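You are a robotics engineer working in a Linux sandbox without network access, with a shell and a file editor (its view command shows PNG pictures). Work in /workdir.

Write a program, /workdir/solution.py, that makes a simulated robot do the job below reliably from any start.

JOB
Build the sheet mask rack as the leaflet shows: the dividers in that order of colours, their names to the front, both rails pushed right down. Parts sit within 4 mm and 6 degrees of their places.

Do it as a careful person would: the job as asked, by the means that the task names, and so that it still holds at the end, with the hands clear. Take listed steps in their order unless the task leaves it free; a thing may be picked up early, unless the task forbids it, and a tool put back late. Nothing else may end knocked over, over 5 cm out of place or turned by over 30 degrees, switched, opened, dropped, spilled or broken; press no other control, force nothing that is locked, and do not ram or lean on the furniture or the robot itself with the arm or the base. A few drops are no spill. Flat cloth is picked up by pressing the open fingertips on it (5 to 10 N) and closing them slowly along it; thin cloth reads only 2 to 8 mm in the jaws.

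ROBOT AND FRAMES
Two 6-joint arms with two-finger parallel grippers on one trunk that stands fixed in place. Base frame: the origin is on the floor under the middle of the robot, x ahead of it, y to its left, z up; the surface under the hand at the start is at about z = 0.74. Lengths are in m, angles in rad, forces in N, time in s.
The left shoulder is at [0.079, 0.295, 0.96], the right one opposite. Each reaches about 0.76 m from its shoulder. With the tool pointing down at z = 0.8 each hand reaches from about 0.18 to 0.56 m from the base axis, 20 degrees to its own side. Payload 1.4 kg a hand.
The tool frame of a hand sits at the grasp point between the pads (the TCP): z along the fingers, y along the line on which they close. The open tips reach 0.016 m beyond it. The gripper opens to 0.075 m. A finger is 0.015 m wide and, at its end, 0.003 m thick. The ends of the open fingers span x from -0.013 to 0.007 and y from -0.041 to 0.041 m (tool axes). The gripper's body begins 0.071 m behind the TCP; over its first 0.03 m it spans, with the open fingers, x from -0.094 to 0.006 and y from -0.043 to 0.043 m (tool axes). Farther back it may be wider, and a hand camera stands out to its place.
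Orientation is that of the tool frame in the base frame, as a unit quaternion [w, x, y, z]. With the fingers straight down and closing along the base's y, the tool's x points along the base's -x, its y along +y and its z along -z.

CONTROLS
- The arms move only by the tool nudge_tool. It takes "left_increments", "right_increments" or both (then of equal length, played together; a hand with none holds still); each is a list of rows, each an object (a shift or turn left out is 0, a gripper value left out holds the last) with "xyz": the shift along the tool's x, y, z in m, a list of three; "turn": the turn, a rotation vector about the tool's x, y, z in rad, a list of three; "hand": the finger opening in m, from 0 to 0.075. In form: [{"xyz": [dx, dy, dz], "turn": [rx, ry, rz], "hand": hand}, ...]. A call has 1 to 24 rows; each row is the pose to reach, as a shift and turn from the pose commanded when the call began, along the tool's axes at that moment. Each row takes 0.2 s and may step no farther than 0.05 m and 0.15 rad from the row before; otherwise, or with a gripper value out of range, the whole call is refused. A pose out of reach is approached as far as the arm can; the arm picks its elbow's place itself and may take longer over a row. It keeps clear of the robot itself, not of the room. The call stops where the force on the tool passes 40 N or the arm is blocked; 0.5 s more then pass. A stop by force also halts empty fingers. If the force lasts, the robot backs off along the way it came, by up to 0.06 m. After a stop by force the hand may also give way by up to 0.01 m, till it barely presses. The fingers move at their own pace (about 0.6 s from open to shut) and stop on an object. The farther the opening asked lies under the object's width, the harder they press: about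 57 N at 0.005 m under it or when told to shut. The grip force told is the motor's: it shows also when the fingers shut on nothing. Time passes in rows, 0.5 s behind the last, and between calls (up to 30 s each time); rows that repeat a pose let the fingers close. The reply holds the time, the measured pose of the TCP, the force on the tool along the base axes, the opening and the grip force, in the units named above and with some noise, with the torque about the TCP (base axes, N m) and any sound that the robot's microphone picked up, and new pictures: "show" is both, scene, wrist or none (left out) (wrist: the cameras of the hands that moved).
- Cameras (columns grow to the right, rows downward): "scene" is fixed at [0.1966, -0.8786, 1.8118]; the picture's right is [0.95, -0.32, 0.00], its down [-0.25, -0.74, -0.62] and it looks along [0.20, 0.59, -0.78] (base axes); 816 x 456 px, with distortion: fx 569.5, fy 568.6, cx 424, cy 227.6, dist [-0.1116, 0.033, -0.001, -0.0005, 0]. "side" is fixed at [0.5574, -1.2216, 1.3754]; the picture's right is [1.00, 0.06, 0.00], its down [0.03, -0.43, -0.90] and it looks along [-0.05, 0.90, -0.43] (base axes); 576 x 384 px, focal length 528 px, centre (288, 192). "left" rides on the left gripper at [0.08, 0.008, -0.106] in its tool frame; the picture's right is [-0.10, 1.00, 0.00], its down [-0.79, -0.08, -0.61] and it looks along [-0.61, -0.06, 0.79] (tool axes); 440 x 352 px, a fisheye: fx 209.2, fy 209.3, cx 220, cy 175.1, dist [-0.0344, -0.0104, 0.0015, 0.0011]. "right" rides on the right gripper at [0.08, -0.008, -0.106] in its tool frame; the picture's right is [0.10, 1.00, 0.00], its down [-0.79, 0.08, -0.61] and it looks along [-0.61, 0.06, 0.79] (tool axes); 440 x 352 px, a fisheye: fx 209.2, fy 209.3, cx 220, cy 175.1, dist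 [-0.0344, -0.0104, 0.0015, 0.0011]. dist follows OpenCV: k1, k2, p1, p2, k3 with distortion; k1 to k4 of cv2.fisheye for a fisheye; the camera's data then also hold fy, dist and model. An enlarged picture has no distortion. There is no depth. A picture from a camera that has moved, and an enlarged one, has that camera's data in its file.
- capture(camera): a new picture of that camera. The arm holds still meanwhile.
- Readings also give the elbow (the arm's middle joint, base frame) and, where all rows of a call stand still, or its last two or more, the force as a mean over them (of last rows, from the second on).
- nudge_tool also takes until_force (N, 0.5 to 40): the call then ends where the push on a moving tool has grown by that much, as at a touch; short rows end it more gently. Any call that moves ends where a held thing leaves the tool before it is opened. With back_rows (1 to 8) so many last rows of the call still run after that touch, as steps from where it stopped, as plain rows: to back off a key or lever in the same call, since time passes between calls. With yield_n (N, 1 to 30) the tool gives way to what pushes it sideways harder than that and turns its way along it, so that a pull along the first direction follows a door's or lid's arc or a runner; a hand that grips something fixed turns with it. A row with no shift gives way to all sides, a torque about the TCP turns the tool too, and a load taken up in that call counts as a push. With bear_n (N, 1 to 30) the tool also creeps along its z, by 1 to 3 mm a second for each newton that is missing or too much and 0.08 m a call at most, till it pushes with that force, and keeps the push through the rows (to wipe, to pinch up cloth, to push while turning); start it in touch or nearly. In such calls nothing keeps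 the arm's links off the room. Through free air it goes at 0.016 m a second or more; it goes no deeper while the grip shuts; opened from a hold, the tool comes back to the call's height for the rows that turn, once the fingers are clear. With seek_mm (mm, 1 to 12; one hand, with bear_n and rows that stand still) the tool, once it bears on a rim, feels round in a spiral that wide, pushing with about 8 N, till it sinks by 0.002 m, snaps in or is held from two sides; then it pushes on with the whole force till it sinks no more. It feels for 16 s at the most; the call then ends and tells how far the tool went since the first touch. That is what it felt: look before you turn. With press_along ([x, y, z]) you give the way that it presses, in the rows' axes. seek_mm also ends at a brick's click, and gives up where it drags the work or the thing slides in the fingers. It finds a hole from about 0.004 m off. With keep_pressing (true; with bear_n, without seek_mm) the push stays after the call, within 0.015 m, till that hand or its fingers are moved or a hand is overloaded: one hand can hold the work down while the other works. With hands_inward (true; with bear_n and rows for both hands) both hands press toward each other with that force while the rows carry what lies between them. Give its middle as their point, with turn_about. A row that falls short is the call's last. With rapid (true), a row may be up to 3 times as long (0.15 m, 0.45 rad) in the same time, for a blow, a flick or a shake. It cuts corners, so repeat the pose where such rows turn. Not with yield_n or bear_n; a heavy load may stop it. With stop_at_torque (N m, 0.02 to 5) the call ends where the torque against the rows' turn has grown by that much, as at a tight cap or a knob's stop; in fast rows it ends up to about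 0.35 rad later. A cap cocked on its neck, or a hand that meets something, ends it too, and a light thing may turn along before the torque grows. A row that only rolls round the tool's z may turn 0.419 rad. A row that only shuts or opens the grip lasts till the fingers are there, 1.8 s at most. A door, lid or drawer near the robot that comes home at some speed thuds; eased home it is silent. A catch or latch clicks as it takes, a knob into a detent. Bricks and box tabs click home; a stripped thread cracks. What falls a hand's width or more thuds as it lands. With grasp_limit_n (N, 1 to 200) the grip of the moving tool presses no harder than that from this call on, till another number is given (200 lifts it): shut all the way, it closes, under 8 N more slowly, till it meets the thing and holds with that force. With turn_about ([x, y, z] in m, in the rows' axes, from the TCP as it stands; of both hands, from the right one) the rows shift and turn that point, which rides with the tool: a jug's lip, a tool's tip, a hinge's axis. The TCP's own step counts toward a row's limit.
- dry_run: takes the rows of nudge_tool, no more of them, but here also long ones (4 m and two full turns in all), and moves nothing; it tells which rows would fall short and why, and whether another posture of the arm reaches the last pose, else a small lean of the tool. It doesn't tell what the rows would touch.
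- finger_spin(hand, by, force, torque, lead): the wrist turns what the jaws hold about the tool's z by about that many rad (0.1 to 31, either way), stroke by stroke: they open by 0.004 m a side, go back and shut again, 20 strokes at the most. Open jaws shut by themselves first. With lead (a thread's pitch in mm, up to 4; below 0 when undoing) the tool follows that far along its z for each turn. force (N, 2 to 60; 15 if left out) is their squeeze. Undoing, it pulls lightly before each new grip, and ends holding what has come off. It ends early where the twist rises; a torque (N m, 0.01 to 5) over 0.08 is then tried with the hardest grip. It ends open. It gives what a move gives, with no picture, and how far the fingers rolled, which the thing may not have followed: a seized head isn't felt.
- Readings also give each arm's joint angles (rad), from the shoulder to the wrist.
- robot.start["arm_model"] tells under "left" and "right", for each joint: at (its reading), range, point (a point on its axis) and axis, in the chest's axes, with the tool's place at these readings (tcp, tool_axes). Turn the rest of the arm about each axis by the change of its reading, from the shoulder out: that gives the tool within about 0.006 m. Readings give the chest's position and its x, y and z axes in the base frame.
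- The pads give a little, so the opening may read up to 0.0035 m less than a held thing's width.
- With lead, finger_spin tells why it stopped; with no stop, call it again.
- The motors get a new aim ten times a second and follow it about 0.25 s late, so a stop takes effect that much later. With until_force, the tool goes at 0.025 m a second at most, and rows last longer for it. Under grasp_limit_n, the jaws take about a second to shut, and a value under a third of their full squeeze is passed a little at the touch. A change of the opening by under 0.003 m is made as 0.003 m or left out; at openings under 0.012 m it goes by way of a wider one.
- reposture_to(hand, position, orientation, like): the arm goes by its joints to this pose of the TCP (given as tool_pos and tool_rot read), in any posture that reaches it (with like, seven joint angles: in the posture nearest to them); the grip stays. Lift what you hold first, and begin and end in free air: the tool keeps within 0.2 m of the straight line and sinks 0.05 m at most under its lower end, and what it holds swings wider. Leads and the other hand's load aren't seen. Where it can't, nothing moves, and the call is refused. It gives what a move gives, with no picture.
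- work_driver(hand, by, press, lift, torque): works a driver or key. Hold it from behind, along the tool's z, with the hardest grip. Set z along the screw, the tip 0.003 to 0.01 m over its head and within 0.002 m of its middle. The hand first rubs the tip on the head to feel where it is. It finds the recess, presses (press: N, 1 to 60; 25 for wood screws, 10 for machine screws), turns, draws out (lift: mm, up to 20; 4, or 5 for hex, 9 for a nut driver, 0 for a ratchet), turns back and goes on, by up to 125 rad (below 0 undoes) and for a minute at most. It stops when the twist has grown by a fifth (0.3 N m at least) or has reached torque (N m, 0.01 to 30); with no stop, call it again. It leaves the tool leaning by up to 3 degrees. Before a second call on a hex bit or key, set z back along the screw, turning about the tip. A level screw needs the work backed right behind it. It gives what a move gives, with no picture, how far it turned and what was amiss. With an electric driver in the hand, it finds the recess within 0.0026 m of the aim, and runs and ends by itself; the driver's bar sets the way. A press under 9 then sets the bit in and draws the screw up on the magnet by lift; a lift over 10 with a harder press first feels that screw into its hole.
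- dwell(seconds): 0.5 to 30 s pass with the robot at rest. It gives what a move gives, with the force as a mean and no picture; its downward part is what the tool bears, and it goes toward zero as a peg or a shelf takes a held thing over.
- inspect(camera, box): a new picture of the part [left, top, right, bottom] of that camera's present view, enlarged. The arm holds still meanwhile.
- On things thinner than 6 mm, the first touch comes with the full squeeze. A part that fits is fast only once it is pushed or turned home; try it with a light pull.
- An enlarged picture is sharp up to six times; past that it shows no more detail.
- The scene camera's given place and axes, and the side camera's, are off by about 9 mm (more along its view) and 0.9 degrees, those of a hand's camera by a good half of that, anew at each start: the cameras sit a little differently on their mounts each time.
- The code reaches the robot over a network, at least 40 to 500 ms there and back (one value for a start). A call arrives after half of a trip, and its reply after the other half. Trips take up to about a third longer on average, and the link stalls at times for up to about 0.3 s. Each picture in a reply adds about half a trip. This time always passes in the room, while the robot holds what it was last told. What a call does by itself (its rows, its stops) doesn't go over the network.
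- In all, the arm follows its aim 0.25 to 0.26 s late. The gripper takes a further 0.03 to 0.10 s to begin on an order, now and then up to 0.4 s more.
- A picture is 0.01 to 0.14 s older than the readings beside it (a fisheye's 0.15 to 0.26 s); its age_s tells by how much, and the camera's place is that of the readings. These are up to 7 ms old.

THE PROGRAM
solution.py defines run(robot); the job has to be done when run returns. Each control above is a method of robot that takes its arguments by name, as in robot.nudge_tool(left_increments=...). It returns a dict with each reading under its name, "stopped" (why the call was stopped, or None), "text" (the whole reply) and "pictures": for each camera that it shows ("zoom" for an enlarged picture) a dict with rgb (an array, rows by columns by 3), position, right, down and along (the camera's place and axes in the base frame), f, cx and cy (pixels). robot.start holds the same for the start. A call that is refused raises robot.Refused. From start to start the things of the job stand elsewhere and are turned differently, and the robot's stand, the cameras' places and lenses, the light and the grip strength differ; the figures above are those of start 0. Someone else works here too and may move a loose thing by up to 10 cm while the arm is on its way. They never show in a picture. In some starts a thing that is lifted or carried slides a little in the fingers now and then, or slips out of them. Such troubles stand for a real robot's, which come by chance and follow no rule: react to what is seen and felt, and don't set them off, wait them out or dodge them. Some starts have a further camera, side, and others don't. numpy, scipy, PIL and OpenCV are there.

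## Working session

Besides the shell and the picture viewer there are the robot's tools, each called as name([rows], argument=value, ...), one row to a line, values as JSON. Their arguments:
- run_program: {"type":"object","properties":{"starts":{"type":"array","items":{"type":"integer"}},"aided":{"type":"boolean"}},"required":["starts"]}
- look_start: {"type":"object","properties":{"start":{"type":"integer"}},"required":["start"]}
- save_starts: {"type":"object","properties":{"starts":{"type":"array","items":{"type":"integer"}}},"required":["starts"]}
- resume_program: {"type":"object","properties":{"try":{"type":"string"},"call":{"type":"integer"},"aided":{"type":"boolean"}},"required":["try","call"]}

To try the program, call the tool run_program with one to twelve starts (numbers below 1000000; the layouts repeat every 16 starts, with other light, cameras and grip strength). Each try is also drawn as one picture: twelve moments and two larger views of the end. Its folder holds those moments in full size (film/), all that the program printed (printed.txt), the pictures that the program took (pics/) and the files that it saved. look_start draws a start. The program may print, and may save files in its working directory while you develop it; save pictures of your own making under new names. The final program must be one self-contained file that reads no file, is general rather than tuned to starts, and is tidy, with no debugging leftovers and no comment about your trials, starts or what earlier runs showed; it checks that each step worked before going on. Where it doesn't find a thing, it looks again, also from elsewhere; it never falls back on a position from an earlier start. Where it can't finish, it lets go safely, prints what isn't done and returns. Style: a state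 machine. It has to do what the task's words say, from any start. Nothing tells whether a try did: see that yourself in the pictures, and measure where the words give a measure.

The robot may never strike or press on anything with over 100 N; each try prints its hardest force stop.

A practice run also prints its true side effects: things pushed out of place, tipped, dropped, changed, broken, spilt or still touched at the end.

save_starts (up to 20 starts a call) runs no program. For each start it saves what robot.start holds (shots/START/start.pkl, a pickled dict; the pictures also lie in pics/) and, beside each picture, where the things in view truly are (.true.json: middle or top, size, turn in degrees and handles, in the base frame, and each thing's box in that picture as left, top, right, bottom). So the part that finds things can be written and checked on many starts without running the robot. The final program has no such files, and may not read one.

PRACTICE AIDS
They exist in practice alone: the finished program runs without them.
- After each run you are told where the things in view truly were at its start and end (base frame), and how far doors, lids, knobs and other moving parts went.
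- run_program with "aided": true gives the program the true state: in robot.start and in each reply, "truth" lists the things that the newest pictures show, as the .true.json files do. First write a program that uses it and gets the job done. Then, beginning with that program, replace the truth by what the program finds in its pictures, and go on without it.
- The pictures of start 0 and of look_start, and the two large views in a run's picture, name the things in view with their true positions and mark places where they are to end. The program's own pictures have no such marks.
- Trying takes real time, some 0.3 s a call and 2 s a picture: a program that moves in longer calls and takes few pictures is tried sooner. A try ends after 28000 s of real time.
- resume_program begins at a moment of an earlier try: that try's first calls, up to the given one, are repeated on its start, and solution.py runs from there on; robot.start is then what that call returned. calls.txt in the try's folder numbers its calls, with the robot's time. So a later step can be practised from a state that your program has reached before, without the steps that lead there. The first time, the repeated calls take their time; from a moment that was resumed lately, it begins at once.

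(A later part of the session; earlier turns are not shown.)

run_program(starts=[212,213,214,215,216,217,218,219,220,221,222,223])

```text
start 212: the program ran to its end; ended at 1046 s after 524 calls; force stops 0; side effects: none; picture: runs/045_start212/film.png
truly, at the start (base frame, m): grooved base middle [0.464, -0.17, 0.751], turned -96.0 degrees; back plate middle [0.586, -0.406, 0.811], turned -86.0 degrees; olive divider middle [0.516, 0.159, 0.801], turned -88.0 degrees; cucumber divider middle [0.535, -0.409, 0.801], turned -86.0 degrees; blueberry divider middle [0.471, 0.157, 0.801], turned -88.0 degrees; pomegranate divider middle [0.448, -0.415, 0.795], turned -86.0 degrees; honey divider middle [0.564, 0.16, 0.795], turned -88.0 degrees; aloe divider middle [0.493, -0.412, 0.795], turned -86.0 degrees; notched rail middle [0.367, 0.154, 0.755], turned 2.0 degrees; notched rail middle [0.386, -0.42, 0.755], turned 4.0 degrees; left file tray middle [0.459, 0.157, 0.75], turned -88.0 degrees; right file tray middle [0.478, -0.413, 0.75], turned -86.0 degrees
truly, at the end (base frame, m): grooved base middle [0.464, -0.17, 0.751], turned -96.0 degrees; back plate middle [0.547, -0.18, 0.814], turned -96.0 degrees; olive divider middle [0.519, -0.176, 0.804], turned -96.0 degrees; cucumber divider middle [0.492, -0.173, 0.804], turned -96.0 degrees; blueberry divider middle [0.464, -0.17, 0.804], turned -96.0 degrees; pomegranate divider middle [0.436, -0.167, 0.798], turned -96.0 degrees; honey divider middle [0.408, -0.164, 0.798], turned -96.0 degrees; aloe divider middle [0.38, -0.161, 0.798], turned -96.0 degrees; notched rail middle [0.471, -0.104, 0.809], turned -96.0 degrees; notched rail middle [0.456, -0.236, 0.809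], turned 84.0 degrees; right file tray middle [0.454, -0.416, 0.75], turned -86.0 degrees; left file tray middle [0.461, 0.157, 0.75], turned -88.0 degrees
The rack is built.

start 213: the program ran to its end; ended at 1041 s after 486 calls; force stops 0; side effects: none; picture: runs/045_start213/film.png
truly, at the start (base frame, m): grooved base middle [0.436, -0.168, 0.751], turned -89.0 degrees; back plate middle [0.496, -0.439, 0.811], turned -93.0 degrees; olive divider middle [0.427, 0.213, 0.801], turned -95.0 degrees; cucumber divider middle [0.446, -0.437, 0.801], turned -93.0 degrees; blueberry divider middle [0.383, 0.217, 0.801], turned -95.0 degrees; pomegranate divider middle [0.358, -0.433, 0.795], turned -93.0 degrees; honey divider middle [0.475, 0.209, 0.795], turned -95.0 degrees; aloe divider middle [0.403, -0.435, 0.795], turned -93.0 degrees; notched rail middle [0.278, 0.226, 0.755], turned -5.0 degrees; notched rail middle [0.296, -0.43, 0.755], turned -3.0 degrees; left file tray middle [0.37, 0.218, 0.75], turned -95.0 degrees; right file tray middle [0.388, -0.434, 0.75], turned -93.0 degrees
truly, at the end (base frame, m): grooved base middle [0.436, -0.168, 0.751], turned -89.0 degrees; back plate middle [0.52, -0.167, 0.814], turned -89.0 degrees; olive divider middle [0.492, -0.168, 0.804], turned -89.0 degrees; cucumber divider middle [0.464, -0.168, 0.804], turned -89.0 degrees; blueberry divider middle [0.436, -0.168, 0.804], turned -89.0 degrees; pomegranate divider middle [0.408, -0.169, 0.798], turned -89.0 degrees; honey divider middle [0.38, -0.169, 0.798], turned -89.0 degrees; aloe divider middle [0.351, -0.169, 0.798], turned -89.0 degrees; notched rail middle [0.435, -0.102, 0.81], turned 91.0 degrees; notched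 rail middle [0.436, -0.235, 0.81], turned 90.0 degrees; right file tray middle [0.388, -0.434, 0.75], turned -93.0 degrees; left file tray middle [0.371, 0.218, 0.75], turned -95.0 degrees
pick: the left rail is not where it was
The rack is built.

start 214: the program ran to its end; ended at 1110 s after 547 calls; force stops 0; side effects: none; picture: runs/045_start214/film.png
truly, at the start (base frame, m): grooved base middle [0.499, -0.116, 0.751], turned -89.0 degrees; back plate middle [0.582, -0.396, 0.811], turned -100.0 degrees; olive divider middle [0.534, 0.156, 0.801], turned -101.0 degrees; cucumber divider middle [0.532, -0.387, 0.801], turned -100.0 degrees; blueberry divider middle [0.49, 0.165, 0.801], turned -101.0 degrees; pomegranate divider middle [0.446, -0.372, 0.795], turned -100.0 degrees; honey divider middle [0.58, 0.147, 0.795], turned -101.0 degrees; aloe divider middle [0.49, -0.38, 0.795], turned -100.0 degrees; notched rail middle [0.387, 0.185, 0.755], turned -11.0 degrees; notched rail middle [0.384, -0.362, 0.755], turned -10.0 degrees; right file tray middle [0.475, -0.377, 0.75], turned -100.0 degrees
truly, at the end (base frame, m): grooved base middle [0.471, -0.115, 0.751], turned -88.0 degrees; back plate middle [0.555, -0.113, 0.814], turned -88.0 degrees; olive divider middle [0.526, -0.114, 0.804], turned -88.0 degrees; cucumber divider middle [0.499, -0.115, 0.804], turned -88.0 degrees; blueberry divider middle [0.471, -0.116, 0.804], turned -88.0 degrees; pomegranate divider middle [0.443, -0.117, 0.798], turned -88.0 degrees; honey divider middle [0.415, -0.118, 0.798], turned -88.0 degrees; aloe divider middle [0.387, -0.119, 0.798], turned -88.0 degrees; notched rail middle [0.468, -0.049, 0.809], turned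 92.0 degrees; notched rail middle [0.473, -0.183, 0.809], turned 92.0 degrees; right file tray middle [0.456, -0.374, 0.75], turned -99.0 degrees; left file tray middle [0.439, 0.176, 0.75], turned -101.0 degrees
truly, parts that move: pink gift box right back ear turns from 90 (shut) to 0 (open) degrees: 0 at the start, 0 to 0 on the way, 0 at the end; pink gift box right lid wing turns from 90 (shut) to 0 (open) degrees: 0 at the start, 0 to 0 on the way, 0 at the end; pink gift box lid flap turns from 90 (shut) to 0 (open) degrees: 0 at the start, 0 to 0 on the way, 0 at the end; pink gift box lid turns from 90 (shut) to 0 (open) degrees: 0 at the start, 0 to 0 on the way, 0 at the end
The rack is built.

start 215: the program ran to its end; ended at 1230 s after 491 calls; force stops 0; side effects: none; picture: runs/045_start215/film.png
truly, at the start (base frame, m): grooved base middle [0.493, -0.158, 0.751], turned -91.0 degrees; back plate middle [0.589, -0.417, 0.811], turned -75.0 degrees; olive divider middle [0.522, 0.094, 0.801], turned -99.0 degrees; cucumber divider middle [0.54, -0.429, 0.801], turned -75.0 degrees; blueberry divider middle [0.478, 0.101, 0.801], turned -99.0 degrees; pomegranate divider middle [0.455, -0.451, 0.795], turned -75.0 degrees; honey divider middle [0.569, 0.087, 0.795], turned -99.0 degrees; aloe divider middle [0.498, -0.44, 0.795], turned -75.0 degrees; notched rail middle [0.374, 0.116, 0.755], turned -9.0 degrees; notched rail middle [0.395, -0.467, 0.755], turned 15.0 degrees; left file tray middle [0.465, 0.103, 0.75], turned -99.0 degrees; right file tray middle [0.484, -0.444, 0.75], turned -75.0 degrees
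truly, at the end (base frame, m): grooved base middle [0.481, -0.158, 0.751], turned -90.0 degrees; back plate middle [0.565, -0.158, 0.814], turned -90.0 degrees; olive divider middle [0.536, -0.158, 0.804], turned -90.0 degrees; cucumber divider middle [0.508, -0.158, 0.804], turned -90.0 degrees; blueberry divider middle [0.48, -0.158, 0.804], turned -90.0 degrees; pomegranate divider middle [0.452, -0.158, 0.798], turned -90.0 degrees; honey divider middle [0.424, -0.158, 0.798], turned -90.0 degrees; aloe divider middle [0.396, -0.158, 0.798], turned -90.0 degrees; notched rail middle [0.481, -0.092, 0.809], turned -90.0 degrees; notched rail middle [0.48, -0.225, 0.809], turned 90.0 degrees; right file tray middle [0.484, -0.444, 0.75], turned -75.0 degrees; left file tray middle [0.438, 0.105, 0.75], turned -99.0 degrees
The rack is built.

start 216: the program ran to its end; ended at 1196 s after 513 calls; force stops 0; side effects: none; picture: runs/045_start216/film.png
truly, at the start (base frame, m): grooved base middle [0.504, -0.107, 0.751], turned -90.0 degrees; back plate middle [0.564, -0.347, 0.811], turned -94.0 degrees; olive divider middle [0.525, 0.227, 0.801], turned -78.0 degrees; cucumber divider middle [0.514, -0.344, 0.801], turned -94.0 degrees; blueberry divider middle [0.481, 0.217, 0.801], turned -78.0 degrees; pomegranate divider middle [0.426, -0.338, 0.795], turned -94.0 degrees; honey divider middle [0.571, 0.236, 0.795], turned -78.0 degrees; aloe divider middle [0.471, -0.341, 0.795], turned -94.0 degrees; notched rail middle [0.378, 0.196, 0.755], turned 12.0 degrees; notched rail middle [0.364, -0.334, 0.755], turned -4.0 degrees; left file tray middle [0.468, 0.215, 0.75], turned -78.0 degrees; right file tray middle [0.456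, -0.34, 0.75], turned -94.0 degrees
truly, at the end (base frame, m): grooved base middle [0.504, -0.107, 0.751], turned -90.0 degrees; back plate middle [0.588, -0.107, 0.814], turned -90.0 degrees; olive divider middle [0.56, -0.107, 0.804], turned -90.0 degrees; cucumber divider middle [0.532, -0.107, 0.804], turned -90.0 degrees; blueberry divider middle [0.504, -0.107, 0.804], turned -90.0 degrees; pomegranate divider middle [0.476, -0.107, 0.798], turned -90.0 degrees; honey divider middle [0.447, -0.107, 0.798], turned -90.0 degrees; aloe divider middle [0.42, -0.106, 0.798], turned -90.0 degrees; notched rail middle [0.504, -0.04, 0.809], turned 90.0 degrees; notched rail middle [0.503, -0.173, 0.809], turned -90.0 degrees; right file tray middle [0.423, -0.336, 0.75], turned -94.0 degrees; left file tray middle [0.468, 0.215, 0.75], turned -78.0 degrees
pick: the right arm does not reach the back plate this way
The rack is built.

start 217: the program ran to its end; ended at 1038 s after 460 calls; force stops 0; side effects: none; picture: runs/045_start217/film.png
truly, at the start (base frame, m): grooved base middle [0.464, -0.137, 0.751], turned -87.0 degrees; back plate middle [0.577, -0.409, 0.811], turned -90.0 degrees; olive divider middle [0.535, 0.17, 0.801], turned -83.0 degrees; cucumber divider middle [0.527, -0.409, 0.801], turned -90.0 degrees; blueberry divider middle [0.49, 0.164, 0.801], turned -83.0 degrees; pomegranate divider middle [0.439, -0.409, 0.795], turned -90.0 degrees; honey divider middle [0.582, 0.176, 0.795], turned -83.0 degrees; aloe divider middle [0.484, -0.409, 0.795], turned -90.0 degrees; notched rail middle [0.386, 0.15, 0.755], turned 7.0 degrees; notched rail middle [0.377, -0.408, 0.755], turned 0.0 degrees;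 left file tray middle [0.478, 0.162, 0.75], turned -83.0 degrees; right file tray middle [0.469, -0.409, 0.75], turned -90.0 degrees
truly, at the end (base frame, m): grooved base middle [0.464, -0.137, 0.751], turned -87.0 degrees; back plate middle [0.548, -0.133, 0.814], turned -87.0 degrees; olive divider middle [0.52, -0.134, 0.804], turned -87.0 degrees; cucumber divider middle [0.492, -0.135, 0.804], turned -87.0 degrees; blueberry divider middle [0.464, -0.137, 0.804], turned -87.0 degrees; pomegranate divider middle [0.436, -0.138, 0.798], turned -87.0 degrees; honey divider middle [0.408, -0.14, 0.798], turned -87.0 degrees; aloe divider middle [0.38, -0.141, 0.798], turned -87.0 degrees; notched rail middle [0.461, -0.07, 0.809], turned 93.0 degrees; notched rail middle [0.468, -0.203, 0.809], turned 93.0 degrees; right file tray middle [0.444, -0.409, 0.75], turned -90.0 degrees; left file tray middle [0.478, 0.162, 0.75], turned -83.0 degrees
The rack is built.

start 218: the program ran to its end; ended at 1116 s after 513 calls; force stops 0; side effects: none; picture: runs/045_start218/film.png
truly, at the start (base frame, m): grooved base middle [0.431, -0.175, 0.751], turned -93.0 degrees; back plate middle [0.537, -0.47, 0.811], turned -100.0 degrees; olive divider middle [0.474, 0.194, 0.801], turned -83.0 degrees; cucumber divider middle [0.487, -0.461, 0.801], turned -100.0 degrees; blueberry divider middle [0.429, 0.189, 0.801], turned -83.0 degrees; pomegranate divider middle [0.401, -0.446, 0.795], turned -100.0 degrees; honey divider middle [0.521, 0.2, 0.795], turned -83.0 degrees; aloe divider middle [0.445, -0.454, 0.795], turned -100.0 degrees; notched rail middle [0.325, 0.176, 0.755], turned 7.0 degrees; notched rail middle [0.34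, -0.435, 0.755], turned -10.0 degrees; right file tray middle [0.43, -0.451, 0.75], turned -100.0 degrees; left file tray middle [0.416, 0.187, 0.75], turned -83.0 degrees
truly, at the end (base frame, m): grooved base middle [0.431, -0.175, 0.751], turned -93.0 degrees; back plate middle [0.515, -0.179, 0.814], turned -93.0 degrees; olive divider middle [0.487, -0.178, 0.804], turned -93.0 degrees; cucumber divider middle [0.459, -0.176, 0.804], turned -93.0 degrees; blueberry divider middle [0.431, -0.175, 0.804], turned -93.0 degrees; pomegranate divider middle [0.403, -0.173, 0.798], turned -93.0 degrees; honey divider middle [0.375, -0.172, 0.798], turned -93.0 degrees; aloe divider middle [0.347, -0.17, 0.798], turned -93.0 degrees; notched rail middle [0.435, -0.108, 0.809], turned 87.0 degrees; notched rail middle [0.428, -0.241, 0.809], turned 87.0 degrees; right file tray middle [0.43, -0.451, 0.75], turned -100.0 degrees; left file tray middle [0.416, 0.187, 0.75], turned -83.0 degrees
pick: the right arm does not reach the back plate this way
The rack is built.

start 219: the program ran to its end; ended at 1028 s after 457 calls; force stops 0; side effects: none; picture: runs/045_start219/film.png
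truly, at the start (base frame, m): grooved base middle [0.435, -0.164, 0.751], turned -92.0 degrees; back plate middle [0.539, -0.393, 0.811], turned -86.0 degrees; olive divider middle [0.476, 0.178, 0.801], turned -80.0 degrees; cucumber divider middle [0.488, -0.396, 0.801], turned -86.0 degrees; blueberry divider middle [0.432, 0.17, 0.801], turned -80.0 degrees; pomegranate divider middle [0.401, -0.402, 0.795], turned -86.0 degrees; honey divider middle [0.523, 0.187, 0.795], turned -80.0 degrees; aloe divider middle [0.446, -0.399, 0.795], turned -86.0 degrees; notched rail middle [0.329, 0.152, 0.755], turned 10.0 degrees; notched rail middle [0.339, -0.406, 0.755], turned 4.0 degrees; left file tray middle [0.419, 0.168, 0.75], turned -80.0 degrees; right file tray middle [0.431, -0.4, 0.75], turned -86.0 degrees
truly, at the end (base frame, m): grooved base middle [0.435, -0.164, 0.751], turned -92.0 degrees; back plate middle [0.519, -0.167, 0.814], turned -92.0 degrees; olive divider middle [0.491, -0.166, 0.804], turned -92.0 degrees; cucumber divider middle [0.463, -0.165, 0.804], turned -92.0 degrees; blueberry divider middle [0.435, -0.164, 0.804], turned -92.0 degrees; pomegranate divider middle [0.407, -0.163, 0.798], turned -92.0 degrees; honey divider middle [0.379, -0.162, 0.798], turned -92.0 degrees; aloe divider middle [0.351, -0.161, 0.798], turned -92.0 degrees; notched rail middle [0.437, -0.097, 0.809], turned 88.0 degrees; notched rail middle [0.433, -0.231, 0.809], turned 88.0 degrees; right file tray middle [0.431, -0.4, 0.75], turned -86.0 degrees; left file tray middle [0.419, 0.168, 0.75], turned -80.0 degrees
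pick: the right rail has slipped out
The rack is built.

start 220: the program ran to its end; ended at 1078 s after 482 calls; force stops 0; side effects: none; picture: runs/045_start220/film.png
truly, at the start (base frame, m): grooved base middle [0.483, -0.173, 0.751], turned -82.0 degrees; back plate middle [0.587, -0.437, 0.811], turned -88.0 degrees; olive divider middle [0.51, 0.11, 0.801], turned -87.0 degrees; cucumber divider middle [0.536, -0.438, 0.801], turned -88.0 degrees; blueberry divider middle [0.465, 0.108, 0.801], turned -87.0 degrees; pomegranate divider middle [0.449, -0.441, 0.795], turned -88.0 degrees; honey divider middle [0.557, 0.112, 0.795], turned -87.0 degrees; aloe divider middle [0.494, -0.44, 0.795], turned -88.0 degrees; notched rail middle [0.361, 0.103, 0.755], turned 3.0 degrees; notched rail middle [0.387, -0.444, 0.755], turned 2.0 degrees; left file tray middle [0.453, 0.107, 0.75], turned -87.0 degrees; right file tray middle [0.479, -0.44, 0.75], turned -88.0 degrees
truly, at the end (base frame, m): grooved base middle [0.456, -0.177, 0.751], turned -82.0 degrees; back plate middle [0.539, -0.164, 0.814], turned -82.0 degrees; olive divider middle [0.511, -0.169, 0.804], turned -82.0 degrees; cucumber divider middle [0.483, -0.173, 0.804], turned -82.0 degrees; blueberry divider middle [0.455, -0.177, 0.804], turned -82.0 degrees; pomegranate divider middle [0.428, -0.181, 0.798], turned -82.0 degrees; honey divider middle [0.4, -0.185, 0.798], turned -82.0 degrees; aloe divider middle [0.372, -0.189, 0.798], turned -82.0 degrees; notched rail middle [0.445, -0.111, 0.81], turned -81.0 degrees; notched rail middle [0.465, -0.243, 0.81], turned 98.0 degrees; right file tray middle [0.479, -0.44, 0.75], turned -88.0 degrees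; left file tray middle [0.452, 0.107, 0.75], turned -87.0 degrees
truly, parts that move: pink gift box right lid wing turns from 90 (shut) to 0 (open) degrees: 0 at the start, 0 to 0 on the way, 0 at the end; pink gift box lid turns from 90 (shut) to 0 (open) degrees: 0 at the start, 0 to 0 on the way, 0 at the end
The rack is built.

start 221: the program ran to its end; ended at 892 s after 409 calls; force stops 0; side effects: none; picture: runs/045_start221/film.png
truly, at the start (base frame, m): grooved base middle [0.344, -0.16, 0.751], turned -86.0 degrees; back plate middle [0.445, -0.418, 0.811], turned -97.0 degrees; olive divider middle [0.39, 0.177, 0.801], turned -92.0 degrees; cucumber divider middle [0.395, -0.412, 0.801], turned -97.0 degrees; blueberry divider middle [0.345, 0.179, 0.801], turned -92.0 degrees; pomegranate divider middle [0.308, -0.401, 0.795], turned -97.0 degrees; honey divider middle [0.438, 0.175, 0.795], turned -92.0 degrees; aloe divider middle [0.352, -0.407, 0.795], turned -97.0 degrees; notched rail middle [0.241, 0.183, 0.755], turned -2.0 degrees; notched rail middle [0.246, -0.394, 0.755], turned -7.0 degrees; left file tray middle [0.333, 0.179, 0.75], turned -92.0 degrees; right file tray middle [0.337, -0.405, 0.75], turned -97.0 degrees
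truly, at the end (base frame, m): grooved base middle [0.344, -0.16, 0.751], turned -86.0 degrees; back plate middle [0.427, -0.155, 0.814], turned -86.0 degrees; olive divider middle [0.399, -0.157, 0.804], turned -86.0 degrees; cucumber divider middle [0.371, -0.158, 0.804], turned -86.0 degrees; blueberry divider middle [0.343, -0.16, 0.804], turned -86.0 degrees; pomegranate divider middle [0.315, -0.162, 0.798], turned -86.0 degrees; honey divider middle [0.287, -0.164, 0.798], turned -86.0 degrees; aloe divider middle [0.26, -0.166, 0.798], turned -86.0 degrees; notched rail middle [0.339, -0.094, 0.809], turned -86.0 degrees; notched rail middle [0.348, -0.227, 0.809], turned 94.0 degrees; right file tray middle [0.338, -0.405, 0.75], turned -97.0 degrees; left file tray middle [0.333, 0.179, 0.75], turned -92.0 degrees; rack leaflet middle [0.629, -0.163, 0.873], turned -97.0 degrees
The rack is built.

start 222: the program ran to its end; ended at 1131 s after 522 calls; force stops 0; side effects: none; picture: runs/045_start222/film.png
truly, at the start (base frame, m): grooved base middle [0.488, -0.116, 0.751], turned -97.0 degrees; back plate middle [0.584, -0.378, 0.811], turned -85.0 degrees; olive divider middle [0.534, 0.131, 0.801], turned -93.0 degrees; cucumber divider middle [0.534, -0.383, 0.801], turned -85.0 degrees; blueberry divider middle [0.489, 0.134, 0.801], turned -93.0 degrees; pomegranate divider middle [0.446, -0.391, 0.795], turned -85.0 degrees; honey divider middle [0.581, 0.129, 0.795], turned -93.0 degrees; aloe divider middle [0.491, -0.387, 0.795], turned -85.0 degrees; notched rail middle [0.384, 0.14, 0.755], turned -3.0 degrees; notched rail middle [0.385, -0.397, 0.755], turned 5.0 degrees; right file tray middle [0.476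, -0.388, 0.75], turned -85.0 degrees
truly, at the end (base frame, m): grooved base middle [0.488, -0.116, 0.751], turned -97.0 degrees; back plate middle [0.572, -0.126, 0.814], turned -97.0 degrees; olive divider middle [0.544, -0.123, 0.804], turned -97.0 degrees; cucumber divider middle [0.516, -0.119, 0.804], turned -97.0 degrees; blueberry divider middle [0.488, -0.116, 0.804], turned -97.0 degrees; pomegranate divider middle [0.46, -0.113, 0.798], turned -97.0 degrees; honey divider middle [0.432, -0.11, 0.798], turned -97.0 degrees; aloe divider middle [0.405, -0.106, 0.798], turned -97.0 degrees; notched rail middle [0.496, -0.05, 0.809], turned 83.0 degrees; notched rail middle [0.48, -0.183, 0.809], turned 83.0 degrees; right file tray middle [0.46, -0.393, 0.75], turned -85.0 degrees; left file tray middle [0.448, 0.134, 0.75], turned -94.0 degrees
truly, parts that move: pink gift box right lid wing turns from 90 (shut) to 0 (open) degrees: 0 at the start, 0 to 0 on the way, 0 at the end; pink gift box right back ear turns from 90 (shut) to 0 (open) degrees: 0 at the start, 0 to 0 on the way, 0 at the end; pink gift box right front ear turns from 90 (shut) to 0 (open) degrees: -0 at the start, -0 to -0 on the way, -0 at the end; pink gift box right side turns from 90 (shut) to 0 (open) degrees: 0 at the start, 0 to 0 on the way, 0 at the end; pink gift box wall top turns from 90 (shut) to 0 (open) degrees: -0 at the start, -0 to -0 on the way, -0 at the end; pink gift box inner wall turns from 90 (shut) to 0 (open) degrees: -0 at the start, -0 to -0 on the way, -0 at the end; pink gift box lid flap turns from 90 (shut) to 0 (open) degrees: 0 at the start, 0 to 0 on the way, 0 at the end; pink gift box lid turns from 90 (shut) to 0 (open) degrees: 0 at the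 start, 0 to 0 on the way, 0 at the end
pick: the right arm does not reach the back plate this way
pick: the right arm does not reach the back plate this way
The rack is built.

start 223: the program ran to its end; ended at 1081 s after 487 calls; force stops 0; side effects: none; picture: runs/045_start223/film.png
truly, at the start (base frame, m): grooved base middle [0.477, -0.165, 0.751], turned -98.0 degrees; back plate middle [0.582, -0.406, 0.811], turned -92.0 degrees; olive divider middle [0.522, 0.133, 0.801], turned -87.0 degrees; cucumber divider middle [0.531, -0.405, 0.801], turned -92.0 degrees; blueberry divider middle [0.477, 0.131, 0.801], turned -87.0 degrees; pomegranate divider middle [0.443, -0.402, 0.795], turned -92.0 degrees; honey divider middle [0.569, 0.136, 0.795], turned -87.0 degrees; aloe divider middle [0.488, -0.403, 0.795], turned -92.0 degrees; notched rail middle [0.373, 0.125, 0.755], turned 3.0 degrees; notched rail middle [0.381, -0.401, 0.755], turned -2.0 degrees; right file tray middle [0.473, -0.403, 0.75], turned -92.0 degrees; left file tray middle [0.464, 0.13, 0.75], turned -87.0 degrees
truly, at the end (base frame, m): grooved base middle [0.477, -0.165, 0.751], turned -98.0 degrees; back plate middle [0.56, -0.176, 0.814], turned -98.0 degrees; olive divider middle [0.533, -0.173, 0.804], turned -98.0 degrees; cucumber divider middle [0.505, -0.169, 0.804], turned -98.0 degrees; blueberry divider middle [0.477, -0.166, 0.804], turned -98.0 degrees; pomegranate divider middle [0.449, -0.162, 0.798], turned -98.0 degrees; honey divider middle [0.422, -0.158, 0.798], turned -98.0 degrees; aloe divider middle [0.394, -0.155, 0.798], turned -98.0 degrees; notched rail middle [0.486, -0.1, 0.809], turned -97.0 degrees;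 notched rail middle [0.468, -0.232, 0.809], turned 83.0 degrees; right file tray middle [0.432, -0.4, 0.75], turned -92.0 degrees; left file tray middle [0.466, 0.13, 0.75], turned -87.0 degrees
The rack is built.
```

```bash
cd /workdir && cat > t70.py <<'E'
import numpy as np,cv2,glob
D={
212:(-96,[(464,-170),(547,-180),(519,-176),(492,-173),(464,-170),(436,-167),(408,-164),(380,-161),(471,-104),(456,-236)]),
213:(-89,[(436,-168),(520,-167),(492,-168),(464,-168),(436,-168),(408,-169),(380,-169),(351,-169),(435,-102),(436,-235)]),
214:(-88,[(471,-115),(555,-113),(526,-114),(499,-115),(471,-116),(443,-117),(415,-118),(387,-119),(468,-49),(473,-183)]),
215:(-90,[(481,-158),(565,-158),(536,-158),(508,-158),(480,-158),(452,-158),(424,-158),(396,-158),(481,-92),(480,-225)]),
216:(-90,[(504,-107),(588,-107),(560,-107),(532,-107),(504,-107),(476,-107),(447,-107),(420,-106),(504,-40),(503,-173)]),
217:(-87,[(464,-137),(548,-133),(520,-134),(492,-135),(464,-137),(436,-138),(408,-140),(380,-141),(461,-70),(468,-203)]),
218:(-93,[(431,-175),(515,-179),(487,-178),(459,-176),(431,-175),(403,-173),(375,-172),(347,-170),(435,-108),(428,-241)]),
219:(-92,[(435,-164),(519,-167),(491,-166),(463,-165),(435,-164),(407,-163),(379,-162),(351,-161),(437,-97),(433,-231)]),
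220:(-82,[(456,-177),(539,-164),(511,-169),(483,-173),(455,-177),(428,-181),(400,-185),(372,-189),(445,-111),(465,-243)]),
221:(-86,[(344,-160),(427,-155),(399,-157),(371,-158),(343,-160),(315,-162),(287,-164),(260,-166),(339,-94),(348,-227)]),
222:(-97,[(488,-116),(572,-126),(544,-123),(516,-119),(488,-116),(460,-113),(432,-110),(405,-106),(496,-50),(480,-183)]),
223:(-98,[(477,-165),(560,-176),(533,-173),(505,-169),(477,-166),(449,-162),(422,-158),(394,-155),(486,-100),(468,-232)])}
seat=np.array([(x,0) for x in range(84,-85,-28)]+[(0,66.5),(0,-66.5)])
for s,(yaw,P) in D.items():
    a=np.radians(yaw+90);R=np.array([[np.cos(a),-np.sin(a)],[np.sin(a),np.cos(a)]]);P=np.array(P,float)
    e=np.linalg.norm((P[1:]-P[0])@R-seat,axis=1);print(s,'worst %.1f mm'%e.max())
t=[]
for s in D:
    f=sorted(glob.glob(f'runs/045_start{s}/pics/*_zoom.png'))[-2:]
    im=np.hstack([cv2.resize(cv2.imread(x),(310,310),interpolation=cv2.INTER_AREA) for x in f]);im=np.clip(im*1.3,0,255).astype(np.uint8)
    cv2.putText(im,str(s),(5,20),0,.7,(0,255,255),2);t.append(im)
cv2.imwrite('v/a.png',np.vstack([np.hstack(t[i:i+3]) for i in range(0,12,3)]))
E
python3 t70.py; ls runs/045_start219; grep -n -i "thud\|leant\|sound\|click" runs/045_start2*/calls.txt runs/045_start2*/printed.txt | head -20; head -5 runs/045_start219/calls.txt
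```

```text
212 worst 1.3 mm
213 worst 1.3 mm
214 worst 1.6 mm
215 worst 1.1 mm
216 worst 1.1 mm
217 worst 0.8 mm
218 worst 0.8 mm
219 worst 0.6 mm
220 worst 1.8 mm
221 worst 1.3 mm
222 worst 1.0 mm
223 worst 1.7 mm
calls.txt
film
film.png
pics
printed.txt
solution.py
1 4.6 s nudge_tool
2 4.7 s inspect
3 5.1 s capture
4 8.3 s inspect
5 12.9 s nudge_tool
```

View /workdir/v/a.png

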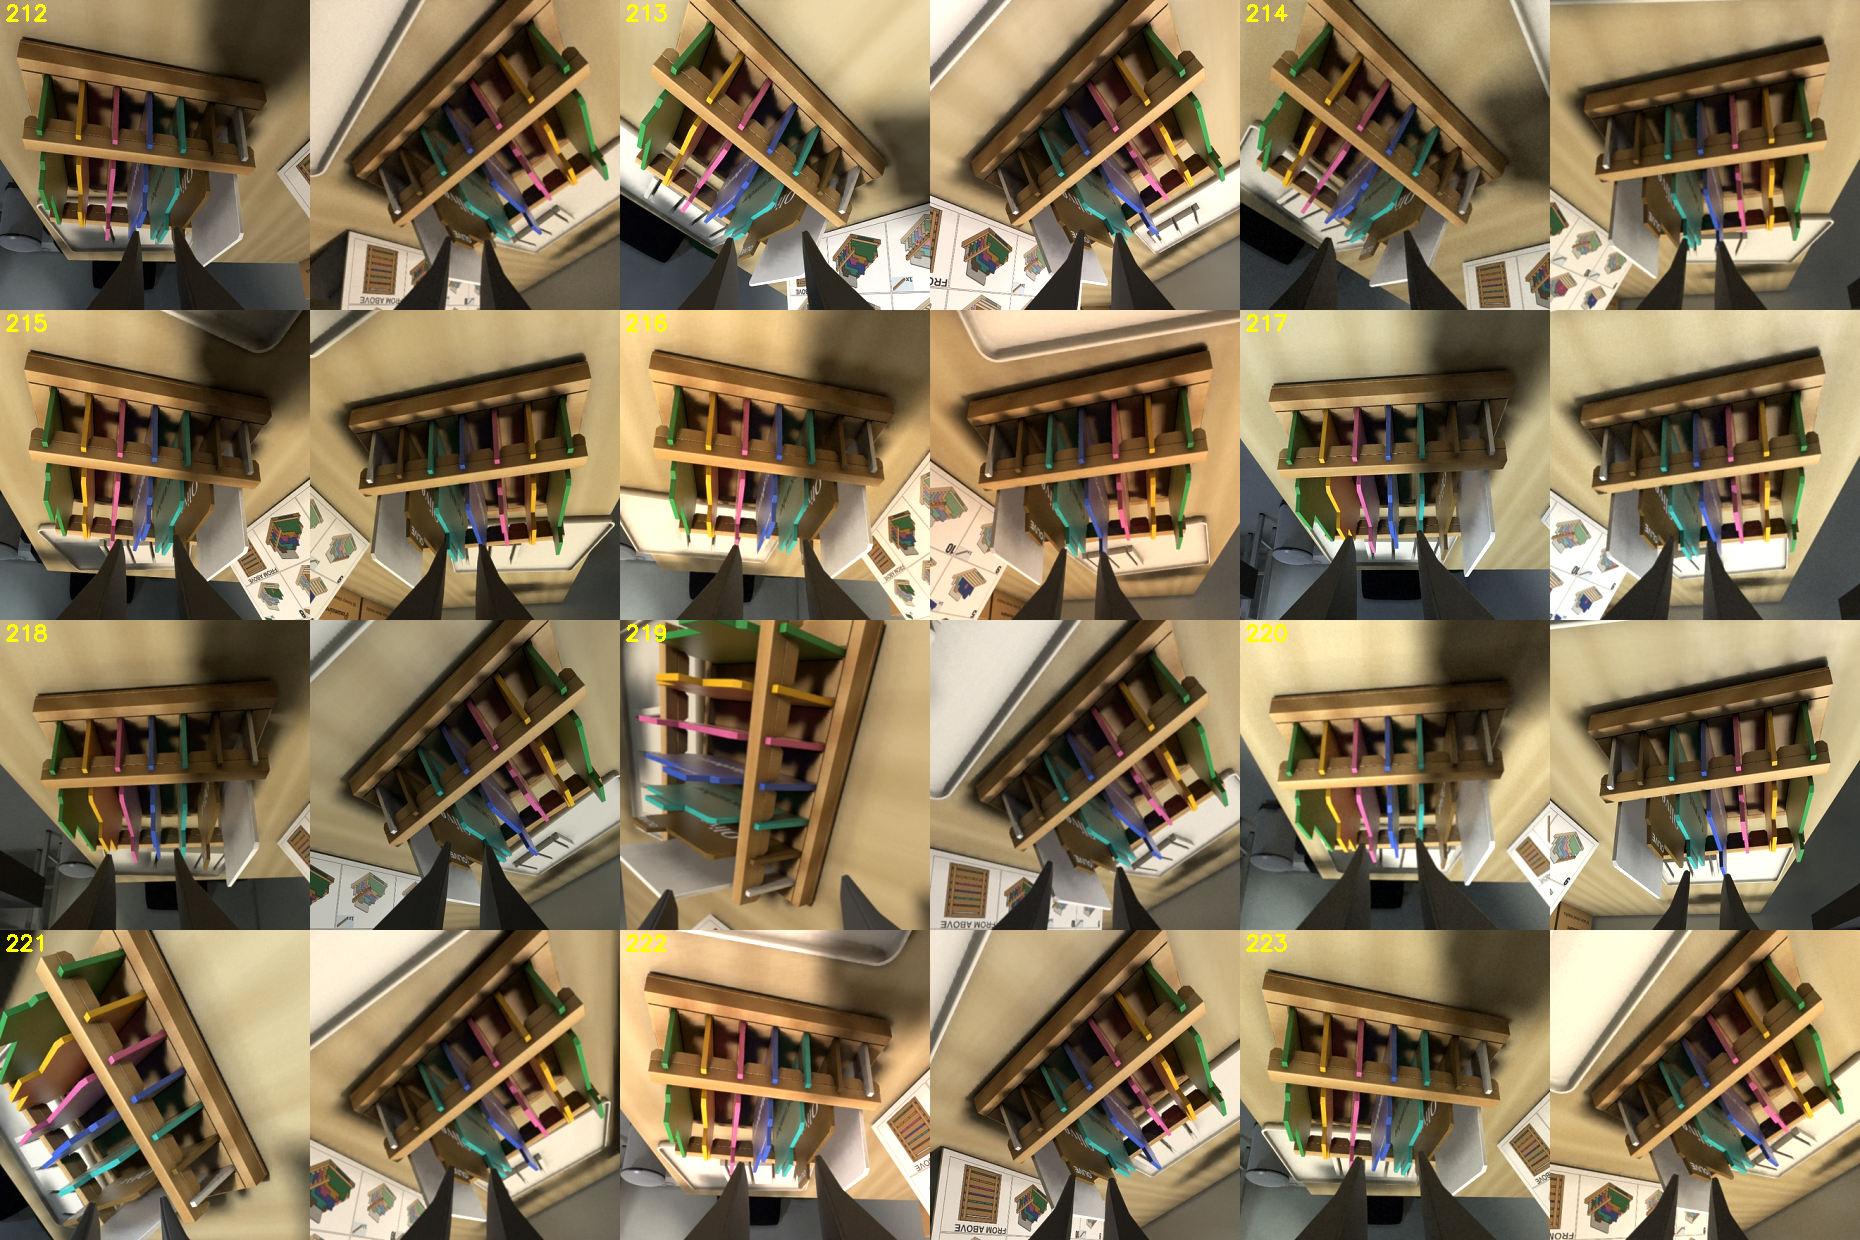

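View /workdir/runs/045_start219/film.png

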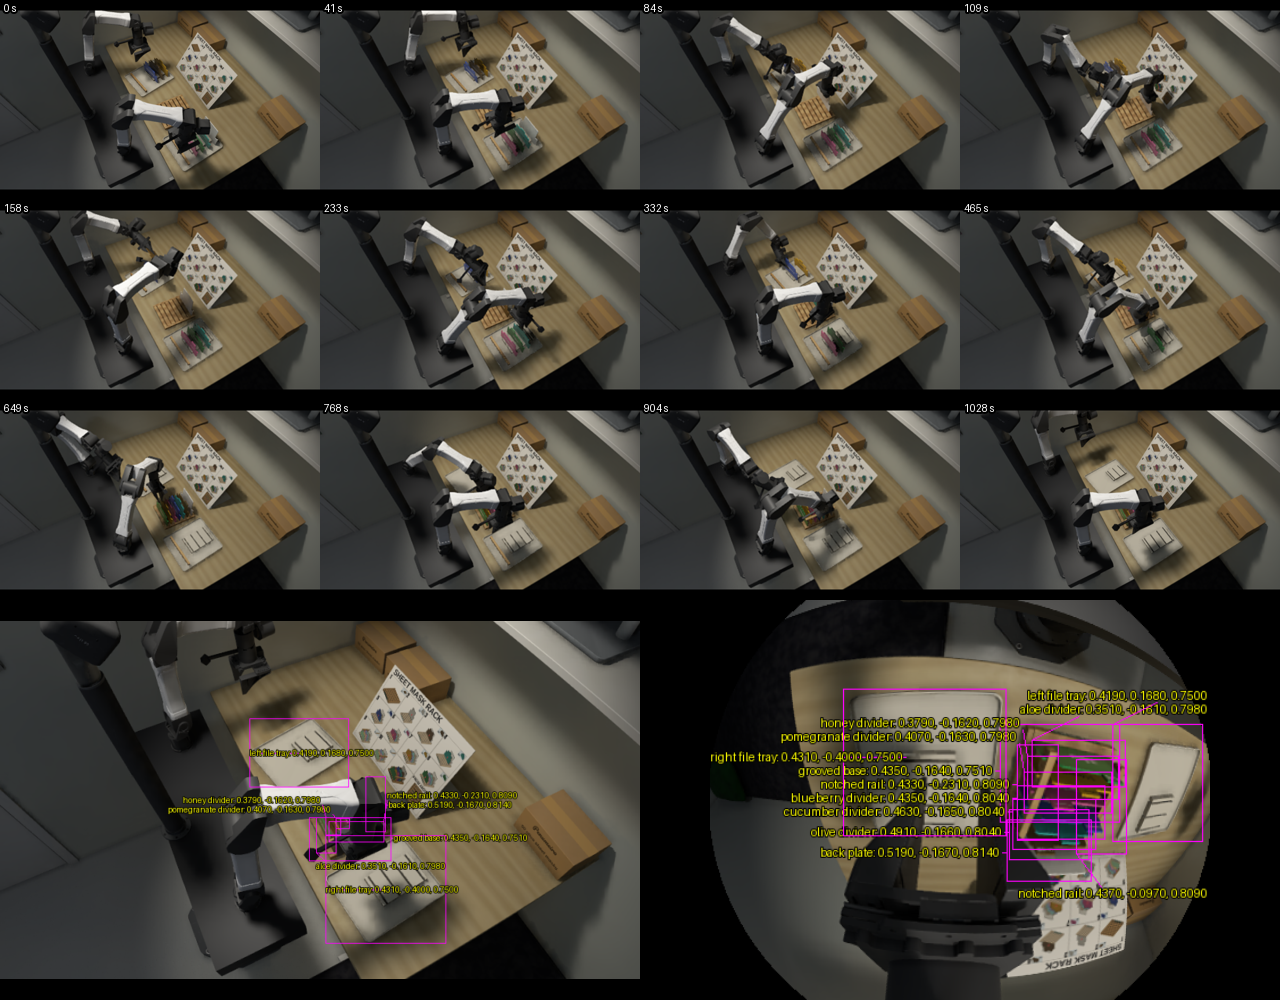

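```bash
cd /workdir && for s in 213 219; do echo == $s; ls runs/045_start$s/pics/*.png | sed 's/.*\///' | tr '\n' ' ' | fold -w 200 | tail -8; echo; done; awk '$2>690 && $2<900' runs/045_start219/calls.txt | awk '{printf "%s:%s:%s ", $1,$2,substr($4,1,3)}'; echo; awk '$2>620 && $2<800' runs/045_start213/calls.txt | awk '{printf "%s:%s:%s ", $1,$2,substr($4,1,3)}'
```

```text
== 213
m.png 231_zoom.png 234_zoom.png 235_zoom.png 237_zoom.png 238_zoom.png 240_zoom.png 241_zoom.png 247_zoom.png 248_zoom.png 251_zoom.png 253_zoom.png 255_zoom.png 268_zoom.png 269_zoom.png 271_zoom.png
 272_zoom.png 274_zoom.png 275_zoom.png 277_zoom.png 278_zoom.png 284_zoom.png 285_zoom.png 289_zoom.png 291_zoom.png 293_zoom.png 305_zoom.png 306_zoom.png 310_zoom.png 311_zoom.png 314_zoom.png 315_
zoom.png 317_zoom.png 318_zoom.png 320_zoom.png 321_zoom.png 323_zoom.png 324_zoom.png 331_zoom.png 332_zoom.png 337_zoom.png 340_zoom.png 342_zoom.png 351_zoom.png 352_zoom.png 356_zoom.png 357_zoom.
png 360_zoom.png 361_zoom.png 363_zoom.png 364_zoom.png 369_zoom.png 370_zoom.png 375_zoom.png 377_zoom.png 384_zoom.png 386_zoom.png 387_zoom.png 393_zoom.png 395_zoom.png 396_zoom.png 397_left.png 3
98_zoom.png 399_zoom.png 400_zoom.png 401_zoom.png 402_zoom.png 403_zoom.png 404_zoom.png 405_zoom.png 406_zoom.png 407_zoom.png 408_zoom.png 409_zoom.png 410_zoom.png 411_zoom.png 412_zoom.png 413_zo
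om.png 414_zoom.png 415_zoom.png 419_zoom.png 421_zoom.png 423_zoom.png 433_zoom.png 434_zoom.png 437_zoom.png 438_zoom.png 442_zoom.png 443_zoom.png 445_zoom.png 446_zoom.png 448_zoom.png 449_zoom.pn
g 451_zoom.png 452_zoom.png 458_zoom.png 460_zoom.png 462_zoom.png 469_zoom.png 470_zoom.png 474_zoom.png 476_zoom.png 478_zoom.png 488_zoom.png 489_zoom.png 491_zoom.png 492_zoom.png 495_zoom.png 496
_zoom.png 503_zoom.png 505_zoom.png 507_zoom.png 515_zoom.png 518_zoom.png 520_zoom.png 522_zoom.png 529_zoom.png 535_zoom.png 539_zoom.png 
== 219
m.png 224_zoom.png 226_zoom.png 227_zoom.png 232_zoom.png 233_zoom.png 236_zoom.png 238_zoom.png 240_zoom.png 252_zoom.png 253_zoom.png 255_zoom.png 256_zoom.png 258_zoom.png 259_zoom.png 262_zoom.png
 263_zoom.png 265_zoom.png 266_zoom.png 268_zoom.png 269_zoom.png 275_zoom.png 276_zoom.png 280_zoom.png 282_zoom.png 284_zoom.png 296_zoom.png 297_zoom.png 301_zoom.png 302_zoom.png 305_zoom.png 306_
zoom.png 308_zoom.png 309_zoom.png 314_zoom.png 315_zoom.png 321_zoom.png 323_zoom.png 325_zoom.png 336_zoom.png 337_zoom.png 340_zoom.png 341_zoom.png 343_zoom.png 344_zoom.png 351_zoom.png 352_zoom.
png 355_zoom.png 357_zoom.png 359_zoom.png 370_zoom.png 371_zoom.png 374_zoom.png 375_zoom.png 378_zoom.png 379_zoom.png 382_zoom.png 383_zoom.png 389_zoom.png 391_zoom.png 393_zoom.png 401_zoom.png 4
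04_zoom.png 406_zoom.png 408_zoom.png 421_zoom.png 423_zoom.png 424_zoom.png 425_right.png 426_zoom.png 427_zoom.png 428_zoom.png 429_zoom.png 430_zoom.png 431_zoom.png 432_zoom.png 433_zoom.png 434_z
oom.png 435_zoom.png 436_zoom.png 437_zoom.png 438_zoom.png 439_zoom.png 440_zoom.png 441_zoom.png 442_zoom.png 443_zoom.png 448_zoom.png 451_zoom.png 452_zoom.png 456_zoom.png 458_zoom.png 460_zoom.p
ng 468_zoom.png 469_zoom.png 473_zoom.png 474_zoom.png 476_zoom.png 477_zoom.png 480_zoom.png 481_zoom.png 483_zoom.png 484_zoom.png 490_zoom.png 492_zoom.png 494_zoom.png 500_zoom.png 501_zoom.png 50
6_zoom.png 510_zoom.png 
322:693.7:nud 323:693.9:ins 324:694.1:ins 325:703.5:nud 326:705.2:nud 327:705.3:ins 328:705.6:ins 329:714.9:nud 330:716.6:nud 331:716.8:ins 332:717.0:ins 333:728.6:nud 334:728.7:ins 335:729.0:ins 336:737.1:nud 337:739.0:nud 338:743.0:nud 339:744.5:nud 340:746.2:nud 341:746.4:ins 342:751.2:nud 343:751.4:ins 344:757.4:nud 345:757.6:ins 346:762.3:nud 347:764.0:nud 348:765.9:nud 349:768.3:nud 350:770.3:nud 351:771.8:nud 352:772.0:ins 353:777.0:nud 354:781.2:nud 355:781.4:ins 356:783.0:nud 357:783.1:ins 358:786.3:nud 359:786.5:ins 360:788.5:nud 361:790.4:nud 362:791.9:nud 363:793.6:nud 364:795.0:nud 365:796.5:nud 366:800.6:nud 367:805.4:nud 368:808.0:nud 369:809.7:nud 370:813.1:nud 371:813.3:ins 372:820.8:nud 373:820.9:ins 374:821.5:ins 375:822.0:cap 376:823.2:ins 377:823.6:ins 378:824.0:ins 379:826.0:ins 380:826.4:ins 381:826.7:ins 382:828.1:ins 383:828.5:ins 384:829.0:ins 385:830.5:ins 386:830.9:ins 387:831.2:ins 388:833.0:ins 389:833.4:ins 390:833.9:ins 391:835.2:ins 392:835.7:ins 393:836.1:ins 394:838.8:nud 395:840.3:nud 396:845.2:nud 397:847.7:nud 398:847.9:ins 399:856.6:nud 400:856.8:ins 401:857.3:ins 402:860.7:nud 403:862.5:nud 404:866.7:nud 405:866.9:ins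 406:868.6:nud 407:868.8:ins 408:872.1:nud 409:872.2:ins 410:874.3:nud 411:876.2:nud 412:877.9:nud 413:879.5:nud 414:884.3:nud 415:889.8:nud 416:893.4:nud 417:893.6:ins 418:893.9:ins 
310:620.7:nud 311:620.7:ins 312:620.9:ins 313:624.6:nud 314:626.1:nud 315:626.2:ins 316:626.4:ins 317:632.5:nud 318:632.6:ins 319:632.7:ins 320:636.2:nud 321:637.8:nud 322:639.8:nud 323:641.1:nud 324:641.2:ins 325:641.3:ins 326:646.9:nud 327:652.0:nud 328:654.5:nud 329:654.6:ins 330:656.1:nud 331:656.2:ins 332:658.6:nud 333:663.4:nud 334:664.8:nud 335:668.6:nud 336:670.0:nud 337:673.6:nud 338:673.7:ins 339:681.6:nud 340:681.7:ins 341:682.2:ins 342:684.5:nud 343:685.9:nud 344:690.7:nud 345:693.2:nud 346:693.3:ins 347:701.1:nud 348:701.2:ins 349:701.5:ins 350:701.9:cap 351:702.9:ins 352:703.2:ins 353:703.4:ins 354:705.1:ins 355:705.4:ins 356:705.7:ins 357:707.1:ins 358:707.4:ins 359:707.6:ins 360:708.8:ins 361:709.1:ins 362:709.4:ins 363:711.0:ins 364:711.3:ins 365:711.6:ins 366:712.9:ins 367:713.2:ins 368:713.4:ins 369:716.2:nud 370:717.8:nud 371:721.6:nud 372:721.7:ins 373:723.1:nud 374:723.2:ins 375:726.2:nud 376:726.3:ins 377:728.2:nud 378:730.0:nud 379:731.4:nud 380:733.0:nud 381:738.8:nud 382:741.7:nud 383:747.6:nud 384:748.6:nud 385:748.7:ins 386:748.9:ins 387:757.9:nud 388:759.5:nud 389:759.5:ins 390:759.7:ins 391:768.4:nud 392:770.0:nud 393:770.0:ins 394:770.2:ins 395:779.0:nud 396:779.1:ins 397:779.3:ins 398:788.5:nud 399:788.5:ins 400:788.7:ins 
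```

```bash
cd /workdir && python3 - <<'E'
import cv2,numpy as np,glob
rows=[]
for s,ids in ((219,[401,404,406,408,423,448]),(213,[252,384,386,393,395,419])):
    t=[]
    for i in ids:
        f=glob.glob(f'runs/045_start{s}/pics/{i:03d}_*.png')
        if not f:
            f=sorted(glob.glob(f'runs/045_start{s}/pics/*_left.png'))[1:2]
        im=cv2.resize(cv2.imread(f[0]),(320,320),interpolation=cv2.INTER_AREA);im=np.clip(im*1.3,0,255).astype(np.uint8)
        cv2.putText(im,f"{s} {f[0].split('/')[-1][:-4]}",(5,20),0,.6,(0,0,255),2);t.append(im)
    rows.append(np.hstack(t))
cv2.imwrite('v/b.png',np.vstack(rows))
E
cmp solution.py runs/045_start223/solution.py && echo same; sed -n 1,30p solution.py; grep -n -i "start [0-9]\|trial\|debug\|TODO" solution.py
```

```text
same
"""Builds the sheet mask rack.

The hand cameras keep a model of the table up to date by fitting the parts' edges to their
pictures. The parts go in as the leaflet lists them: the plates from the back to the front, then
the rails. One hand sets a part while the other watches from the side. A part that the picking
hand cannot set is handed over, a stand that is out of reach is drawn nearer, and what is dropped
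or moved is searched for and taken up again. The state machine is the class Job at the end.

A pose is a 4 x 4 matrix. The frame of a stand or a plate has x to the back, y to the left, z up.
"""
import itertools
from collections import Counter
from contextlib import contextmanager, suppress
from functools import cache
from operator import itemgetter

import cv2
import numpy as np
from scipy.optimize import linear_sum_assignment
from scipy.sparse.csgraph import dijkstra
from scipy.spatial.transform import Rotation

MM = 0.001
DEG = np.pi / 180
EX, EY, EZ = np.eye(3)
TABLE = 0.74


# ---------------------------------------------------------------------------------- geometry

398:def keep_best(trials):
400:    score, places = max(trials, key=itemgetter(0))
565:        trials = random.multivariate_normal(mean, cover, 500)
566:        trials[0] = mean
567:        index = np.clip(trials.astype(np.float32) @ lever.T + (reach + 0.5), 0, 2 * reach).astype(np.int32)
569:        elite = trials[np.argsort(0.001 * (trials ** 2).sum(1) - score)[:40]]
685:    def poses_of(trials):
686:        """Trials hold x, y, the height of the lowest point and a quaternion."""
687:        poses = np.tile(np.eye(4), (len(trials), 1, 1))
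688:        poses[:, :3, :3] = Rotation.from_quat(trials[:, 3:]).as_matrix()
690:        poses[:, :3, 3] = np.c_[trials[:, :2], np.clip(trials[:, 2], 0, BaseShape.TOP) - lowest + TABLE - plane[2, 3]]
693:    def rated(trials, blurred):
694:        poses = poses_of(trials)
709:        doubt = np.maximum(afloat, 0) ** 2 + (sunk / (10 * MM)) ** 2 + (trials[:, :2] ** 2).sum(1) / 0.15 ** 2 + tumbled
712:    def fittest(trials, scores, count):
714:        leans = np.round(np.arcsin(Rotation.from_quat(trials[order, 3:]).apply(EX)[:, 2]) / (20 * DEG))
715:        return [trials[order[leans == lean][:count]] for lean in np.unique(leans)]
719:    trials = np.c_[random.normal([0, 0, 0.012], [0.06, 0.06, 0.01], (len(turns), 3)), turns]
721:    scores = np.concatenate([rated(some, blurred) for some in np.split(trials, 24)])
723:        trials = np.vstack(fittest(trials, scores, int(40 * size)))[:, None]
724:        jolts = random.normal(size=(len(trials), 16, 7)) * size * np.r_[[1 * MM] * 3, [0.008] * 4]
725:        trials = trials + jolts * (np.arange(16) > 0)[:, None]
726:        scores = rated(trials.reshape(-1, 7), cv2.GaussianBlur(maps, (0, 0), size)).reshape(len(trials), -1)
727:        trials, scores = trials[np.arange(len(trials)), scores.argmax(1)], scores.max(1)
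728:    for alike in fittest(trials, scores, len(trials)):
1150:        trials = [(0.7, places_of(arm.camera))]
1155:            trials.append((support([view], [], arm.fingers)[1], places_of(arm.camera)))
1156:        arm.calibrated = keep_best(trials) > 0.7
1161:        hand, trials, targets = arm.pose, [], self.fixtures(stand)
1166:            trials.append((share * min(seen / 40, 1), places_of(stand, arm.hand)))
1167:        return keep_best(trials)
1329:            start, trials = places_of(arm.hand, stand), []
1335:                trials.append((self.share([views[arm]], targets) - handicap, places_of(arm.hand, stand)))
1336:                if keep_best(trials) > 0.86:
1346:        loads, trials = [arm.load for arm in holders], []
1361:            trials.append((self.share(views, self.fixtures(stand) + loads), places_of(*before)))
1362:        keep_best(trials)
1396:        trials = [(max(share + 0.12, 0.75), places_of(holder.hand, part))]
1404:                trials.append((self.share(views, [part]), places_of(holder.hand, part)))
1405:        return keep_best(trials) > trials[0][0]
1562:    trials = lattice(range(-160, 81, 20), range(-120, 121, 30), range(-30, 31, 10), (0, -10, -20))
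1564:                      @ tool_pose([-0.025, 0, 0.24], np.pi, 0) for x, y, roll, pitch in trials])
1567:    return poses[np.argmin(np.linalg.norm(trials * [1, 1, 1.5, 2], axis=1) + 1000 * ~able)]
```

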